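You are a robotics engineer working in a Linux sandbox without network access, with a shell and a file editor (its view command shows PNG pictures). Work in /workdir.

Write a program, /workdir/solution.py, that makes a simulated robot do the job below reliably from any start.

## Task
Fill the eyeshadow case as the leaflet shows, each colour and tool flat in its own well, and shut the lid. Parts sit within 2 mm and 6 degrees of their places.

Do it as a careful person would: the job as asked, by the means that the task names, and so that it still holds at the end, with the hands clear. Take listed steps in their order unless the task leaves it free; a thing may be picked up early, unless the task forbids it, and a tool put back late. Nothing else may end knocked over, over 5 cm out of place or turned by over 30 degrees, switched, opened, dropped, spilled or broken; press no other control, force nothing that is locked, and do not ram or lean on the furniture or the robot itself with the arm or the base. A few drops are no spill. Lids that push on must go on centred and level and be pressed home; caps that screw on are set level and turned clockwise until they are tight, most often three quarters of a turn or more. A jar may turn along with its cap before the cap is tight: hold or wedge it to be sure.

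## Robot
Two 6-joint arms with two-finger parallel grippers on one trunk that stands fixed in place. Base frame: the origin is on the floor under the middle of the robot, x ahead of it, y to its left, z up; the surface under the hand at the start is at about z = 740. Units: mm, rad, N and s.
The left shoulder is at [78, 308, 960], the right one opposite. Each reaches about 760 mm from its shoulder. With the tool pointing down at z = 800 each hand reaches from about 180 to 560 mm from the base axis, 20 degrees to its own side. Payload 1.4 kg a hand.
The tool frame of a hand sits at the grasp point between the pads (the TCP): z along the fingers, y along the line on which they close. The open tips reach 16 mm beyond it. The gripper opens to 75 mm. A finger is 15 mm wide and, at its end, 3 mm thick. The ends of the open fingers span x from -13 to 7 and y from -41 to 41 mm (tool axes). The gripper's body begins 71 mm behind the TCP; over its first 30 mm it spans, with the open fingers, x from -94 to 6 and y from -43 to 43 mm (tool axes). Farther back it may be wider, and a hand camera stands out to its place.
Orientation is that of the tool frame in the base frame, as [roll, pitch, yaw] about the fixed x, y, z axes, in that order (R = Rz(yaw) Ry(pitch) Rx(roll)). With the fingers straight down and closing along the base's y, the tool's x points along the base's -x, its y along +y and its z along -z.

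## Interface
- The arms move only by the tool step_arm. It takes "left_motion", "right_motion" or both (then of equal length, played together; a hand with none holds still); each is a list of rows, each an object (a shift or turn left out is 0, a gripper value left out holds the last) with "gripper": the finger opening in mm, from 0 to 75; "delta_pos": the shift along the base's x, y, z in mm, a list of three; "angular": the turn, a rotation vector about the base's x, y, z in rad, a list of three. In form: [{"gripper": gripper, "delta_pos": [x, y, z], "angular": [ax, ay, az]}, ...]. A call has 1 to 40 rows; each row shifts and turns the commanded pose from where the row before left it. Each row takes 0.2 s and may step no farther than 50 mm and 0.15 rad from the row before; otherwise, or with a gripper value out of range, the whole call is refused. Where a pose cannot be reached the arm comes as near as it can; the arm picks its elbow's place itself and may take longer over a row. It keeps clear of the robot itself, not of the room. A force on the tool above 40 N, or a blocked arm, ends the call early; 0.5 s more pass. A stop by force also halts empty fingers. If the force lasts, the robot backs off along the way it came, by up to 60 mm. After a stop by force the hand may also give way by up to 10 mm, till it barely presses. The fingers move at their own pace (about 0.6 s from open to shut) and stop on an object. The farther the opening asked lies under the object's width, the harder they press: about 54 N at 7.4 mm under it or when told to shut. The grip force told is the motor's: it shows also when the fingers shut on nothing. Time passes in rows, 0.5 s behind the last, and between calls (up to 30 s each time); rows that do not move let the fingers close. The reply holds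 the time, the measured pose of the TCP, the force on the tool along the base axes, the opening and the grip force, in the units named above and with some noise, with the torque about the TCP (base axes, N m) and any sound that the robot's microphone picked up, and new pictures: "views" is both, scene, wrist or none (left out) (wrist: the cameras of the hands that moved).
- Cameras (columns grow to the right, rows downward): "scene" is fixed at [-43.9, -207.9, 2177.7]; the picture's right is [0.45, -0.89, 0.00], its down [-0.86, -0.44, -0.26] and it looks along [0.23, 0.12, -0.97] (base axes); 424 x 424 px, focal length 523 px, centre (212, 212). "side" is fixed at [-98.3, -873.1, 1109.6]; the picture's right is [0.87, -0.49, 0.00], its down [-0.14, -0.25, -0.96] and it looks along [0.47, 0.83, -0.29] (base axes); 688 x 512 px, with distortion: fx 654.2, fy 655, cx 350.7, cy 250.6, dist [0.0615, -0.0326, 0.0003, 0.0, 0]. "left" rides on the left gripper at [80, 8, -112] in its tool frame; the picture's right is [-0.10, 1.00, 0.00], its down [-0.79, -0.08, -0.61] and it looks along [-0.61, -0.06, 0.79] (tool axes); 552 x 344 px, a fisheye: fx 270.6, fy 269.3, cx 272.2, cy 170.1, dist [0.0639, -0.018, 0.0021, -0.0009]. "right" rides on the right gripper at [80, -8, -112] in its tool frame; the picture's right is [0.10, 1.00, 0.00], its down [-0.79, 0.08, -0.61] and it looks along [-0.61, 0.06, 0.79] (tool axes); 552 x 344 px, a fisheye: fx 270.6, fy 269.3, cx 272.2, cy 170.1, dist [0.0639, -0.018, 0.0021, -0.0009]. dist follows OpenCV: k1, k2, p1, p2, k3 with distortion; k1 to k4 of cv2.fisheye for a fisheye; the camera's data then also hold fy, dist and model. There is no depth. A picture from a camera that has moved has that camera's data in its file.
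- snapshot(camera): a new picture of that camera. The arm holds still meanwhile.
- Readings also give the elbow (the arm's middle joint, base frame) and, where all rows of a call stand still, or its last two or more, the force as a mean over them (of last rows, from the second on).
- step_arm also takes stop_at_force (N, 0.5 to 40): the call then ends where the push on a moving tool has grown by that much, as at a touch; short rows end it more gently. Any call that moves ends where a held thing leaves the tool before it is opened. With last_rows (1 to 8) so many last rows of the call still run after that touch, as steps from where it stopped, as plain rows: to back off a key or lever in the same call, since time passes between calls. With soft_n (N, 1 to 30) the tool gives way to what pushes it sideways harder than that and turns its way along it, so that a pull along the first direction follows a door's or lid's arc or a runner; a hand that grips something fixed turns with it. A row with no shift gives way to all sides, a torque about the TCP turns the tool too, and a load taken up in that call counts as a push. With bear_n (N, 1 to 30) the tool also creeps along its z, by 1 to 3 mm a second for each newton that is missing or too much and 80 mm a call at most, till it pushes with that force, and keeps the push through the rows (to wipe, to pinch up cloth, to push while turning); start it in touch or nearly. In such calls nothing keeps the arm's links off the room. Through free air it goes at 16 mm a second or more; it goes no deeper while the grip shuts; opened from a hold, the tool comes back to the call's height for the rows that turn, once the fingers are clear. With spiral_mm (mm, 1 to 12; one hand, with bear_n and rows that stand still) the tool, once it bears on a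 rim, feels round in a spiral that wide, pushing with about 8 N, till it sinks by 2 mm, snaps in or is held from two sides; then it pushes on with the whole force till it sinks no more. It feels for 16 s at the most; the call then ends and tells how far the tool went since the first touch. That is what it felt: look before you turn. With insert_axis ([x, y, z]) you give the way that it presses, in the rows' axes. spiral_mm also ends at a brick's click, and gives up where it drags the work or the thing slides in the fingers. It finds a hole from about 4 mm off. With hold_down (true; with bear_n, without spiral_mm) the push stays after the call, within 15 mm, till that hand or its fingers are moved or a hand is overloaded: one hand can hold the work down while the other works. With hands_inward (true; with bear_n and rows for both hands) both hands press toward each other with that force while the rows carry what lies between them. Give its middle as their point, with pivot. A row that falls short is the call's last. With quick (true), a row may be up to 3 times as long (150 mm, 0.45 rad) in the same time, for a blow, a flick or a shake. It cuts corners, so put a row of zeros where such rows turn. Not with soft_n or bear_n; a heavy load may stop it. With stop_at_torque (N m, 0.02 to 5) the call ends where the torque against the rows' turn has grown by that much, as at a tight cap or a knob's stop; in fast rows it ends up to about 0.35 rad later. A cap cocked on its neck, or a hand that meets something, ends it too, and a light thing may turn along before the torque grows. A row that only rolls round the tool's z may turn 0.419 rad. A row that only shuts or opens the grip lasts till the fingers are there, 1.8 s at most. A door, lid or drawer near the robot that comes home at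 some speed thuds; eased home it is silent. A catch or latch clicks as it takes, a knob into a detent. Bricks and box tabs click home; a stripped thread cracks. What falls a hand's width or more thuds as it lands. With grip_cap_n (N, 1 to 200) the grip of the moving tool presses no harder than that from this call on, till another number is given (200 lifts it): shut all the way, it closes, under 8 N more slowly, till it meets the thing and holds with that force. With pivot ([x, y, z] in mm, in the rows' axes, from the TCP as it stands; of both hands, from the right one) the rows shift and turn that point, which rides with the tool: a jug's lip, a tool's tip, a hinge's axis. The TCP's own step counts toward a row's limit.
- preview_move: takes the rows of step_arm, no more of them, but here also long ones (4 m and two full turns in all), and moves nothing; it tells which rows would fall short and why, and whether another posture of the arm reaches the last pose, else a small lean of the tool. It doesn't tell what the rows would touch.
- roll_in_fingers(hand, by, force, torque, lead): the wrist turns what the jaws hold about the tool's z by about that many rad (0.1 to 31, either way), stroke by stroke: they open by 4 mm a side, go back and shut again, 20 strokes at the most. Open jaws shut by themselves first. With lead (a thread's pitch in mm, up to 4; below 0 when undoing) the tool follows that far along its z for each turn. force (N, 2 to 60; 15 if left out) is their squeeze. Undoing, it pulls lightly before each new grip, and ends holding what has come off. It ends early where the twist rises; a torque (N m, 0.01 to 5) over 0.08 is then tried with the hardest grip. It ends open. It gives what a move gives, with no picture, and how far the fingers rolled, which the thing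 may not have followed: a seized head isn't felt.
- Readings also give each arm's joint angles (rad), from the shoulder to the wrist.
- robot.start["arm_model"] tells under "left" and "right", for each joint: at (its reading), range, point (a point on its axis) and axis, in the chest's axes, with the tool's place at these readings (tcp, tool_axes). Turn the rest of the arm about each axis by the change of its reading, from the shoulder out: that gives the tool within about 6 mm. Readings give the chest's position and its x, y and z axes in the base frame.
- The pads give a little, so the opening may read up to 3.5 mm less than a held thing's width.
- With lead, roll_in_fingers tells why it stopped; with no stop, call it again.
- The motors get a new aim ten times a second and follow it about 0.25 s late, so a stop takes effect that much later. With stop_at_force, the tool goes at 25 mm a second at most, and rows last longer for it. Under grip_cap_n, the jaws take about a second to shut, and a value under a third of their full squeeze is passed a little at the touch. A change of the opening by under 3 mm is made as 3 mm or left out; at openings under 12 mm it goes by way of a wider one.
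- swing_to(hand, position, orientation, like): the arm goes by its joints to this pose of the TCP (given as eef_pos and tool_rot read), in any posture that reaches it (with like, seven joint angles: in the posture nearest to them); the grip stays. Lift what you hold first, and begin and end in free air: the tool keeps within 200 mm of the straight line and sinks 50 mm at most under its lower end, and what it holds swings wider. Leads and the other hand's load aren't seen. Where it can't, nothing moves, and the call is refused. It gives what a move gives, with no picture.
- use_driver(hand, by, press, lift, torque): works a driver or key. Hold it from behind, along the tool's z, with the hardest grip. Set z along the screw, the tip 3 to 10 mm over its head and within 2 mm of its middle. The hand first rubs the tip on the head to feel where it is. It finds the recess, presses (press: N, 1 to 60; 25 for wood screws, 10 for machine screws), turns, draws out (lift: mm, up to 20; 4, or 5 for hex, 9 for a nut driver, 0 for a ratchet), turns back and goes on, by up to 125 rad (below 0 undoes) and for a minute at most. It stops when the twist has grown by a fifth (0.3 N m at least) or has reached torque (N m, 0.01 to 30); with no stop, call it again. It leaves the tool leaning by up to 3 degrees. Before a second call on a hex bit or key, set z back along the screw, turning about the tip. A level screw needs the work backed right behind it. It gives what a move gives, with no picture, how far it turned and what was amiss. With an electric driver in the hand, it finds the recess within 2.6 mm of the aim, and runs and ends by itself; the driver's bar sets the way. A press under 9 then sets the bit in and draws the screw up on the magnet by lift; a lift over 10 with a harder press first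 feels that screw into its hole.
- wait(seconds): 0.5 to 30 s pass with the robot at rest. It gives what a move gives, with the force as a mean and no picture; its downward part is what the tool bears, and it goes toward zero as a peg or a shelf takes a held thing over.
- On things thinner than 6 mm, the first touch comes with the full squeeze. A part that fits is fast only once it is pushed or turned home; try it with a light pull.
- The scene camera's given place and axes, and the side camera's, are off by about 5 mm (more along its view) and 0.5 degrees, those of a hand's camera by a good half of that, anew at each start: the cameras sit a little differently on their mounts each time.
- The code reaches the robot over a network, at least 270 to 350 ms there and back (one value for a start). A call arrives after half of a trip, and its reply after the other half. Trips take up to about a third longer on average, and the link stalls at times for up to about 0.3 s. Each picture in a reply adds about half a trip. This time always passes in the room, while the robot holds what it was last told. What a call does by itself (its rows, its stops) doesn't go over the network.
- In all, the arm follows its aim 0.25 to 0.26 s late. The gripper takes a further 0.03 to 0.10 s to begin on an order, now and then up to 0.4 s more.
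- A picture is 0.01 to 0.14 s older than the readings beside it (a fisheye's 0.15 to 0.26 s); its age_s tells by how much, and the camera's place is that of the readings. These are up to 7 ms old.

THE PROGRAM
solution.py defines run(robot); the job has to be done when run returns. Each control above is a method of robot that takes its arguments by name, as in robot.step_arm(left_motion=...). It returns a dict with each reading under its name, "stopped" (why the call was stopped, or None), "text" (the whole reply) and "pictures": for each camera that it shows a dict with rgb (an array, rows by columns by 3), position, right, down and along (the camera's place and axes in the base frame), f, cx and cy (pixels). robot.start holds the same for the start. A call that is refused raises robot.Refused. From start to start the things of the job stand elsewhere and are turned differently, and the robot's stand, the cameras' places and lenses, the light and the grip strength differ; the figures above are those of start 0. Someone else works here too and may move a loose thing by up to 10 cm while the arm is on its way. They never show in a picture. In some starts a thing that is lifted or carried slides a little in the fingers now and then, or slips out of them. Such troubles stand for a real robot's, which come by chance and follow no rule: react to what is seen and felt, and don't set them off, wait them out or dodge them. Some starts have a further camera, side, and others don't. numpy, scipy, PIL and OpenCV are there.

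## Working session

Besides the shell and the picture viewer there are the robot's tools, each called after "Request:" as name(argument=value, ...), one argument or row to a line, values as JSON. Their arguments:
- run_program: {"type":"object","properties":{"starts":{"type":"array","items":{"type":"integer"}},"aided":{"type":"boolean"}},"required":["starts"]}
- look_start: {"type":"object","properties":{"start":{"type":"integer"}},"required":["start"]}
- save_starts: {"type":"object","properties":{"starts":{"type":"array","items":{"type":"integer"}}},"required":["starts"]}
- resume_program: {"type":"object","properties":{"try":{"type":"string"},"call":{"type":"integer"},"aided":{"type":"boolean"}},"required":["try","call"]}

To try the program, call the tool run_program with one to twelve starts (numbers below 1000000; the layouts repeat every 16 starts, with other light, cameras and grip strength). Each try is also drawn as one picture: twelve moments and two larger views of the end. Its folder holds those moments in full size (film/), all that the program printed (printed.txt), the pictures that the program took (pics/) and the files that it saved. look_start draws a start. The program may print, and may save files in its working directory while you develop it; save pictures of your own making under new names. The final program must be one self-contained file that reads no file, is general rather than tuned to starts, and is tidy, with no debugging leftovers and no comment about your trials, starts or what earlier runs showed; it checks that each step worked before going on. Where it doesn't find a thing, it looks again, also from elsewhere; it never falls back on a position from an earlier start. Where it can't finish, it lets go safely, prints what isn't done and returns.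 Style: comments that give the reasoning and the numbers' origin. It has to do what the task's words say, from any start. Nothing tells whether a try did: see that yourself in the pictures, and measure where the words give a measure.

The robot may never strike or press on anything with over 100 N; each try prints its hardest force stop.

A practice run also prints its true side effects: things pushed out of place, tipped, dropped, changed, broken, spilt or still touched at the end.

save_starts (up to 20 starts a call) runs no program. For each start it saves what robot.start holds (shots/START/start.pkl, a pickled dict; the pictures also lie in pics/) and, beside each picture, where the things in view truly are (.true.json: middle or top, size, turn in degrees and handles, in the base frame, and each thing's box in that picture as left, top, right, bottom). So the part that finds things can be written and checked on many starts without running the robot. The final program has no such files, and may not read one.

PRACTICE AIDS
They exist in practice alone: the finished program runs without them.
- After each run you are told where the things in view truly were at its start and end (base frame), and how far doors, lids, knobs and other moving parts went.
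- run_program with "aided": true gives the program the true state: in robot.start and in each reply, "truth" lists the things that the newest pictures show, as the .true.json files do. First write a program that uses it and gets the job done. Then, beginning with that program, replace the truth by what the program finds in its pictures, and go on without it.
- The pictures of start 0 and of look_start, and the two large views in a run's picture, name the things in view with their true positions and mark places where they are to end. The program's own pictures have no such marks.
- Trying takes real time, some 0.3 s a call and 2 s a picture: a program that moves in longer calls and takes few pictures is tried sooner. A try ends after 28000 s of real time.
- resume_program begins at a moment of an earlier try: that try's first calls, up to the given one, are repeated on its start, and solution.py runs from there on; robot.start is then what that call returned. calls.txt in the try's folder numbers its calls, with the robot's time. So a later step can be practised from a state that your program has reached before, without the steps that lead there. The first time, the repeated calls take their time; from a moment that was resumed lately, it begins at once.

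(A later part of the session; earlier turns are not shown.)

```bash
cd /workdir; wc -c dev/p*.py; cat dev/p1_core.py dev/p2_model.py
```

```text
10544 dev/p1_core.py
10641 dev/p2_model.py
12184 dev/p3_arm.py
15734 dev/p4_pans.py
 3786 dev/p5_room.py
 9635 dev/p6_move.py
 8777 dev/p7_plan.py
11083 dev/p8_find.py
11714 dev/p9_job.py
 1081 dev/prof.py
95179 total
"""Fill the eyeshadow case as its leaflet shows and shut the lid."""
import copy

import cv2
import numpy as np
from scipy import ndimage as ndi
from scipy.spatial.transform import Rotation

cv2.setNumThreads(1)
UP = np.array([0.0, 0.0, 1.0])
HANDS = ("left", "right")
rad = np.radians


# ---------------------------------------------------------------- small geometry

def unit(v):
    v = np.asarray(v, float)
    return v / np.maximum(np.linalg.norm(v, axis=-1, keepdims=True), 1e-12)


def turn(w):
    """Rotation matrix of a rotation vector."""
    return cv2.Rodrigues(np.asarray(w, float))[0]


def turn_of(R):
    """Rotation vector of a rotation matrix."""
    return Rotation.from_matrix(R).as_rotvec()


def wrap(a, period=2 * np.pi):
    return (a + period / 2) % period - period / 2


def heading(a):
    return np.array([np.cos(a), np.sin(a), 0.0])


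def tool_axes(yaw, pitch=0.0):
    """Fingers down, camera toward -heading(yaw); pitch swings the tips ahead along the heading."""
    return turn([0, 0, yaw]) @ turn([0, -pitch, 0]) @ np.diag([-1.0, 1.0, -1.0])


def solve(residual, x, spread, noise, soft, rounds=2):
    """Least squares with a zero-mean prior of the given spread; misfits beyond `soft` count less (Cauchy)."""
    x, prior = np.array(x, float), 1 / np.square(spread)
    for _ in range(rounds):
        r = residual(x)
        J = np.stack([(residual(x + 1e-3 * e) - r) / 1e-3 for e in np.eye(len(x))], 1)
        step = np.zeros(len(x))
        for scale in (4 * soft, 2 * soft, soft, soft, soft):
            w = 1 / (1 + ((r + J @ step) / scale) ** 2) / np.square(noise)
            step = -np.linalg.solve(J.T @ (J * w[:, None]) + np.diag(prior), J.T @ (w * r) + prior * x)
        x += step
    return x


# ---------------------------------------------------------------- pictures

class View:
    """A picture with its lens model and the place (p) and axes (R) of its camera."""

    def __init__(self, picture):
        self.rgb = np.asarray(picture["rgb"], np.float32)
        self.grey = self.rgb.mean(2)
        self.p = np.array(picture["position"], float)
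        u, _, vt = np.linalg.svd(np.array([picture[k] for k in ("right", "down", "along")], float).T)
        self.R = u @ vt
        self.f = np.array([picture["f"], picture.get("fy", picture["f"])], float)
        self.c = np.array([picture["cx"], picture["cy"]], float)
        self.fisheye = picture.get("model") == "fisheye"
        self.k = np.array(picture.get("dist", np.zeros(5)), float)
        self.hidden = np.zeros(self.grey.shape, np.uint8)

    def stretch(self, s):
        """Radial distortion factor for a squared angle (fisheye) or a squared tangent."""
        k = self.k
        if self.fisheye:
            return 1 + s * (k[0] + s * (k[1] + s * (k[2] + s * k[3])))
        return 1 + np.minimum(s, 1) * (k[0] + np.minimum(s, 1) * k[1])

    def pixel(self, X, p=None, R=None):
        d = (np.asarray(X, float) - (self.p if p is None else p)) @ (self.R if R is None else R)
        r = np.hypot(d[..., 0], d[..., 1]) + 1e-9
        t = np.arctan2(r, d[..., 2])
        t = np.minimum(t, 1.7) if self.fisheye else np.tan(np.minimum(t, 1.4))
        return d[..., :2] * (t * self.stretch(t * t) / r)[..., None] * self.f + self.c

    def ray(self, uv):
        a = (np.asarray(uv, float) - self.c) / self.f
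        bent = t = np.linalg.norm(a, axis=-1) + 1e-9
        for _ in range(8):
            t = bent / self.stretch(t * t)
        t = t if self.fisheye else np.arctan(t)
        return np.concatenate([a * (np.sin(t) / bent)[..., None], np.cos(t)[..., None]], -1) @ self.R.T

    def on_level(self, uv, z):
        d = self.ray(uv)
        return self.p + d * ((z - self.p[2]) / np.minimum(d[..., 2], -1e-3))[..., None]

    def sample(self, image, uv):
        uv = np.asarray(uv, np.float32)
        flat = uv.reshape(-1, 2)
        rows = -(-len(flat) // 1024)
        grid = np.resize(flat, (max(rows, 1) * 1024, 2)).reshape(-1, 1024, 2)
        out = cv2.remap(image, grid, None, cv2.INTER_CUBIC, borderMode=cv2.BORDER_REPLICATE)
        return out.reshape(-1, *image.shape[2:])[:len(flat)].reshape(uv.shape[:-1] + image.shape[2:])

    def shows(self, uv, margin=4):
        h, w = self.grey.shape
        u, v = np.round(uv[..., 0]).astype(int), np.round(uv[..., 1]).astype(int)
        inside = (u >= margin) & (u < w - margin) & (v >= margin) & (v < h - margin)
        return inside & (self.hidden[np.clip(v, 0, h - 1), np.clip(u, 0, w - 1)] == 0)


# ---------------------------------------------------------------- kinematics

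class Chain:
    """One arm: a swivel, three parallel pitch joints, a sideways wrist joint and a roll."""
    USED = [0, 1, 3, 4, 5, 6]  # the third of the seven reported joints does not exist on this arm

    def __init__(self, model, chest, axes):
        self.at = np.array(model["at"], float)[self.USED]
        self.range = np.array(model["range"], float)[self.USED]
        self.point = np.array(model["point"], float)[self.USED] @ axes + chest
        self.axis = unit(np.array(model["axis"], float)[self.USED] @ axes)
        self.tcp = np.array(model["tcp"], float) @ axes + chest
        u, _, vt = np.linalg.svd((np.array(model["tool_axes"], float) @ axes).T)
        self.R = u @ vt
        self.base = self.point[0]
        # The last two axes meet in a point that rides with the tool.
        s = np.linalg.lstsq(np.c_[self.axis[4], -self.axis[5]], self.point[5] - self.point[4], rcond=None)[0]
        wrist = self.point[4] + s[0] * self.axis[4]
        self.wrist = (wrist - self.tcp) @ self.R
        self.hand = np.linalg.norm(wrist - self.point[3])
        self.upper, self.fore = np.linalg.norm(np.diff(self.point[1:4], axis=0), axis=1)
        self.shoulder = np.array([np.linalg.norm((self.point[1] - self.base)[:2]), self.point[1, 2]])
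        side = np.cross(UP, unit((wrist - self.base) * [1, 1, 0]))
        self.sense = np.sign([self.axis[0] @ UP, *(self.axis[1:4] @ side),
                              self.axis[4] @ np.cross(side, self.R[:, 2]), self.axis[5] @ self.R[:, 2]])
        self.zero = self.angles(self.tcp, self.R)[0]

    def forward(self, q):
        R, t = np.eye(3), np.zeros(3)
        for point, axis, angle in zip(self.point, self.axis, q - self.at):
            Q = turn(axis * angle)
            R, t = R @ Q, t + R @ (point - Q @ point)
        return R @ self.tcp + t, R @ self.R

    def angles(self, p, R):
        """Link angles for a pose, and by how many mm the stretched arm would outreach it."""
        wrist = p + R @ self.wrist - self.base * [1, 1, 0]
        swivel = np.arctan2(wrist[1], wrist[0])
        x, _, z = (turn([0, 0, -swivel]) @ R).T
        hand = np.arctan2(-z[0], -z[2])
        along = np.array([-np.sin(hand), 0, -np.cos(hand)])
        across = np.array([along[2], 0, -along[0]])
        sideways = np.arctan2(-z[1], z @ along)
        roll = np.arctan2(x @ np.cross(z, across), x @ across)
        r, h = np.array([np.hypot(*wrist[:2]), wrist[2]]) - self.hand * along[::2] - self.shoulder
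        d = np.hypot(r, h)
        a, b = self.upper, self.fore
        elbow = np.arccos(np.clip((d * d - a * a - b * b) / (2 * a * b), -1, 1))
        upper = np.arctan2(r, h) - np.arctan2(b * np.sin(elbow), a + b * np.cos(elbow))
        return np.array([swivel, upper, elbow, hand - upper - elbow, sideways, roll]), a + b - d

    def inverse(self, p, R):
        angles, spare = self.angles(p, R)
        return self.at + (angles - self.zero) * self.sense, spare


# ---------------------------------------------------------------- edges

def trace(start, end, outward, count):
    """Points along a straight edge, as rows of place, direction and the way to its bright side."""
    start, end = np.array(start, float), np.array(end, float)
    share = (np.arange(count)[:, None] + 0.5) / count
    return np.stack(np.broadcast_arrays(start + share * (end - start), unit(end - start), outward), 1)


def placed(edge, p, R):
    edge = edge @ R.T
    edge[:, 0] += p
    return edge


def across(view, edge):
    """Pixels of edge points and the picture's directions across the edge, toward its bright side."""
    uv = view.pixel(edge[:, 0])
    n = unit(view.pixel(edge[:, 0] + 0.1 * edge[:, 1]) - uv)[:, ::-1] * [1, -1]
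    return uv, n * np.sign(((view.pixel(edge[:, 0] + 0.1 * edge[:, 2]) - uv) * n).sum(1, keepdims=True))


def profiles(view, image, uv, n, reach):
    """The image along each direction in quarter pixels, averaged over three pixels' width."""
    s = np.arange(-reach - 1, reach + 1.01, 0.25)
    t = n[:, ::-1] * [1, -1]
    at = uv[:, None] + n[:, None] * s[:, None]
    return s, sum(view.sample(image, at + k * t[:, None]) for k in (-1, 0, 1)) / 3


def peaks(s, score):
    """Where each row of scores is highest, between samples, and that height (0 if it is at an end)."""
    k = score[:, 4:-4].argmax(1) + 4
    a, b, c = (score[np.arange(len(k)), k + i] for i in (-1, 0, 1))
    return s[k] + 0.125 * (a - c) / np.minimum(a - 2 * b + c, -1e-6), b * (k > 4) * (k < len(s) - 5)


def find_steps(view, edge, reach):
    """The dark-to-bright steps within `reach` pixels of an edge: model points, pixels found, normals."""
    uv, n = across(view, edge)
    seen = view.shows(uv - n * min(reach, 4)) & view.shows(uv + n * min(reach, 4))
    edge, uv, n = edge[seen], uv[seen], n[seen]
    s, grey = profiles(view, view.grey, uv, n, reach)
    offset, slope = peaks(s, 4 * ndi.gaussian_filter1d(grey, 2.0, axis=1, order=1))
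    good = slope > 0.06 * grey.mean(1)
    return edge[good, 0], (uv + n * offset[:, None])[good], n[good]


def match(view, outlines, xs, ys, yaws, gap):
    """The shift and turn of some (image, edge) pairs that best puts dark inside the edges and light outside."""
    shifts = np.array([(x, y, 0) for x in xs for y in ys], np.float32)
    best = (-np.inf,)
    for yaw in yaws:
        score = 0
        for image, edge in outlines:
            uv = [view.pixel((edge[:, 0] + d * edge[:, 2]) @ turn([0, 0, yaw]).T + shifts[:, None]) for d in (-gap, gap)]
            inner, outer = (view.sample(image, at) for at in uv)
            contrast = np.clip((outer - inner) / (np.abs(outer) + 5), -0.4, 0.4) / 0.4
            score = score + (contrast * view.shows(uv[0]) * view.shows(uv[1])).mean(1) / len(outlines)
        best = max(best, (score.max(), yaw, int(score.argmax())))
    return shifts[best[2]].astype(float), best[1], best[0]


def around(middle, span, step):
    return middle + step * np.arange(-(span // step), span // step + 1)


# ---------------------------------------------------------------- the things, as measured in the hand cameras

# Places count from the middle of the case's top as it stands at first: x toward the hinge, y to the left.
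CASE = np.array([80.4, 134.75])  # half sizes
BOARD = np.array([[-109.5, -342.3], [218.5, 342.3]])  # corners
WELL_Z, REST_Z, BOARD_Z, TABLE_Z = -3.8, -2.3, -7.6, -19.6
RESTS = np.array([[75.0, -259.0], [189.0, -215.0]])  # corners of the patch with the tools' two rows of wooden rests
HEIGHT = 9.0  # of pans and tools alike
LEAFLET, LEAN = (424.0, 304.0), rad(60)


def outside(xy, low, high):
    """Distance of points from a rectangle, below zero inside it."""
    d = np.maximum(low - xy[..., :2], xy[..., :2] - high)
    return np.minimum(d.max(-1), 0) + np.linalg.norm(np.maximum(d, 0), axis=-1)


class Case:
    """Where the case stands. It is light and lies loose on the board, so a push may shift it."""

    def __init__(self):
        self.p, self.R = np.zeros(3), np.eye(3)

    def local(self, X):
        return (X - self.p) @ self.R

    def pose(self, p, R):
        """A pose that is given relative to the case."""
        return self.p + self.R @ p, self.R @ R

    def distance(self, X):
        return outside(self.local(X), -CASE, CASE)

    def seat(self, name):
        return self.pose(WELL[name], SEATED)

    def sinks(self, X):
        """Whether all these points lie over one well, give or take 1.5 mm."""
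        X = self.local(np.atleast_2d(X)) * [1, 1, 0] + UP * (WELL_Z + HEIGHT / 2)
        return any(SHAPE[name].distance(X, WELL[name], SEATED).max() < 2.4 for name in WELL)


case = Case()


def ground(X, grow=0.0):
    """Height of case, board or table under points, with their edges moved out by `grow`."""
    return np.where(case.distance(X) < grow, 0.0, np.where(outside(X, *BOARD) < grow, BOARD_Z, TABLE_Z))


def rim_outline(half):
    """A circle or a rectangle with these half sizes, but for its corners."""
    if half[0] == half[1]:
        out = np.array([heading(a) for a in np.arange(48) * np.pi / 24])
        return np.stack([out * half[0], np.cross(UP, out), out], 1)
    sides = []
    for axis in (0, 1):
        for sign in (-1, 1):
            out, run = sign * np.eye(3)[axis], np.eye(3)[1 - axis] * (half[1 - axis] - 2)
            sides.append(trace(out * half[axis] - run, out * half[axis] + run, out, 10 + 8 * axis))
    return np.concatenate(sides)


class Shape:
    """A pan: its size, the outline of the powder, which ends `rim` short of that, and the outline of its well."""

    tool = False
    # The fingertips stay `bare` over the bottom, so that it can enter the well while it is held; on their way
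    # down they are `slack` wider than it.
    bare, slack = 3.5, 15.0

    def __init__(self, size, rim, well):
        self.round = size[0] == size[1]
        self.half = np.array(size) / 2
        self.moments = (self.half - rim) / (2 if self.round else np.sqrt(3))
        self.edge, self.well = rim_outline(self.half - rim), rim_outline(np.array(well) / 2)[::2]
        square = np.array([[x, y, 0] for x in (-1, 0, 1) for y in (-1, 0, 1) if x or y])
        self.corners = (self.edge[::2, 2] if self.round else square) * [*self.half, 0]

    def distance(self, X, p, R):
        """Distance of points from a pan whose face has this pose."""
        local = (X - p) @ R
        side = np.hypot(local[..., 0], local[..., 1]) - self.half[0] if self.round else outside(local, -self.half, self.half)
        return np.maximum(side, np.abs(local[..., 2] + HEIGHT / 2) - HEIGHT / 2)

    def hull(self, p, R):
        """Points round the top and the bottom of a pan whose face has this pose."""
        return p + np.concatenate([self.corners, self.corners - HEIGHT * UP]) @ R.T


class Stick(Shape):
    """A tool: a round handle and a tip, posed like a long pan that just encloses it, with x toward the tip.

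    `handle` gives the radius along the handle, and `tint` the weights of red, green and blue that set it off
    from the board, the case, the wood and its own tip.
    """
    tool = True
    bare, slack = 2.0, 11.0  # the pads must reach well under the axis

    def __init__(self, handle, tint):
        super().__init__((72.5, HEIGHT), 0, (74.3, 11.2))
        self.stations, self.radii = np.array(handle, float).T
        self.tint = np.array(tint, np.float32)

    def outline(self, eye):
        """The handle's sides and ends as seen from a place, all in the tool's own frame."""
        x, axis = np.eye(3)[0], -UP * HEIGHT / 2
        toward = unit((eye - axis) * [0, 1, 1])
        aside = np.cross(x, toward)
        rows = [[axis + s * x + way * aside * np.interp(s, self.stations, self.radii), x, way * aside]
                for way in (-1, 1) for s in np.linspace(self.stations[0] + 2, self.stations[-1] - 2, 16)]
        # The butt shows the far half of its rim to an eye behind it; the tip hides the far half of the other end.
        for k, way, half in ((0, -1, np.sign(eye[0] - self.stations[0])), (-1, 1, 1)):
            for a in np.linspace(-0.55, 0.55, 5):
                out = half * toward * np.cos(a) + aside * np.sin(a)
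                rows.append([axis + self.stations[k] * x + self.radii[k] * out, np.cross(x, out), way * x])
        return np.array(rows)

    def tinge(self, view):
        """A picture in which the handle has about 1 and grey things 0, whatever the shade."""
        return cv2.GaussianBlur((view.rgb / view.board) @ self.tint / (view.grey / view.board.mean() + 0.5), (0, 0), 0.8)


ROUND, DEEP = Shape((27, 27), 0.6, (28.86, 28.86)), Shape((49, 28), 0.65, (51.0, 29.7))
TOOLS = {"applicator": Stick([(-36.4, 4.65), (13, 4.75), (19.7, 3.3)], (2.7, -4.5, 1.8)),
         "brush": Stick([(-36.3, 4.2), (10, 4.3), (25, 3.6)], (-1.4, 5.2, -3.8)),
         "pencil": Stick([(-36.3, 4.1), (19.5, 4.1)], (-2.6, 0, 2.6))}

# The leaflet's view from above, row by row from the hinge and from left to right: each row's shape, x and pitch,
# and each powder's red, green and blue as multiples of the board's grey.
ROWS = [(DEEP, 55.2, 63.45, {"pearl": (1.45, 1.38, 1.27), "champagne": (1.3, 1.07, 0.78), "rose": (1.37, 0.97, 0.98),
                             "bronze": (1.0, 0.62, 0.41)}),
        (ROUND, 11.95, 42.3, {"white": (1.5, 1.49, 1.48), "yellow": (1.42, 1.19, 0.24), "orange": (1.5, 0.76, 0.28),
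                              "red": (1.2, 0.27, 0.3), "pink": (1.52, 0.87, 1.14), "purple": (0.68, 0.38, 0.97)}),
        (ROUND, -31.3, 42.3, {"green": (0.47, 0.91, 0.39), "teal": (0.19, 0.93, 0.95), "blue": (0.32, 0.55, 1.15),
                              "grey": (0.84, 0.85, 0.91), "brown": (0.68, 0.44, 0.28), "black": (0.22, 0.21, 0.22)})]
SHAPE = {name: shape for shape, _, _, row in ROWS for name in row} | TOOLS
COLOUR = {name: np.array(colour) for *_, row in ROWS for name, colour in row.items()}
# The leaflet's second step puts in the tools, in the front row with their tips to the right, and the deep pans.
WELL = {name: np.array([x, pitch * ((len(row) - 1) / 2 - k), WELL_Z + HEIGHT])
        for _, x, pitch, row in [(None, -66.0, 84.6, TOOLS), *ROWS] for k, name in enumerate(row)}
SEATED = turn([0, 0, -np.pi / 2])
# What else has a pan's outline: the bare metal of one that lies face down, and an empty well.
OTHERS = {"metal": np.array([1.0, 0.98, 0.95]), "well": np.array([0.36, 0.35, 0.36])}


def case_outline(camera):
    """The dark case against the board: a wall that faces the camera shows its foot, the others their top."""
    sides = []
    for axis in (0, 1):
        for sign in (-1, 1):
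            out, run = sign * np.eye(3)[axis], np.eye(3)[1 - axis] * (CASE[1 - axis] - 10)
            middle = out * CASE[axis] + UP * BOARD_Z * (camera @ out > CASE[axis])
            sides.append(trace(middle - run, middle + run, out, int(CASE[1 - axis] / 2.5)))
    return np.concatenate(sides)


def well_outline(camera, name):
    """An empty well's rim, where the shaded wall under it faces the camera."""
    edge = placed(SHAPE[name].well, WELL[name] * [1, 1, 0], SEATED)
    return edge[(unit(camera - edge[:, 0]) * edge[:, 2]).sum(1) < -0.3]


def frame_outline(corners, count):
    """The edges of a flat four-cornered thing."""
    corners = np.array(corners, float)
    return np.concatenate([trace(a, b, unit((a + b) / 2 - corners.mean(0)), count)
                           for a, b in zip(corners, np.roll(corners, -1, 0))])


def find_station(picture):
    """From the scene camera: the case's place and yaw in the base frame, the leaflet's in the case's, a score."""
    view = View(picture)
    view.p[2] -= 740 - TABLE_Z
    tint = 100 * (view.rgb[..., 0] - view.rgb[..., 2]) / (view.grey + 10)
    # Board and leaflet are grey and white on a table of warm wood.
    warmth = cv2.GaussianBlur(np.maximum(tint - np.percentile(tint, 10), 0) + 5, (0, 0), 0.8)
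    (x0, y0), (x1, y1) = BOARD
    board = frame_outline([[x, y, BOARD_Z] for x, y in ((x0, y0), (x1, y0), (x1, y1), (x0, y1))], 9)
    outlines = [(view.grey, case_outline(np.zeros(3))[::6]), (warmth, board)]
    p, yaw, _ = match(view, outlines, around(450, 230, 12), around(0, 360, 12), around(0, 0.5, 0.07), 12)
    p, yaw, score = match(view, outlines, around(p[0], 16, 2), around(p[1], 16, 2), around(yaw, 0.07, 0.01), 4)
    back = turn([0, 0, -yaw])
    view.p, view.R = back @ (view.p - p), back @ view.R
    top = LEAFLET[1] * np.array([np.cos(LEAN), 0, np.sin(LEAN)])
    sheet = np.array([[0, -1, 0], [0, 1, 0], [0, 1, 0], [0, -1, 0]]) * LEAFLET[0] / 2 + [0 * top, 0 * top, top, top]
    outlines = [(warmth, frame_outline(sheet + UP * TABLE_Z, 12))]
    at, turned, _ = match(view, outlines, around(270, 60, 8), around(0, 120, 8), around(0, 0.4, 0.04), 10)
    at, turned, _ = match(view, outlines, around(at[0], 12, 2), around(at[1], 12, 2), around(turned, 0.05, 0.01), 4)
    return p + UP * (740 - TABLE_Z), yaw, (at, turned), score


def finger_corners(width, side):
    """Corners of one finger in the tool frame: the tip's three, its back's knee and heel, the pad's heel."""
    corners = [[6.15, 0, 14.4], [6.15, 2.8, 14.4], [-4.3, 0, 14.4], [6.35, 7.47, -12.8], [6.5, 20.7, -45],
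               [-53.9, 2.5, -40]]
    return (np.array(corners) + [0, width / 2, 0]) * [1, side, 1]


def finger_outline(width):
    lines = []
    for side in (-1, 1):
        inner, outer, rear, knee, heel, pad = finger_corners(width, side)
        lines += [trace(inner, outer, UP, 7)[2:5], trace(outer, knee, [0, side, 0], 12)[1:],
                  trace(knee, heel, [0, side, 0], 16), trace(rear - [0, 0.8 * side, 0], pad, [0, -side, 0], 26)[5:]]
    return np.concatenate(lines)
```

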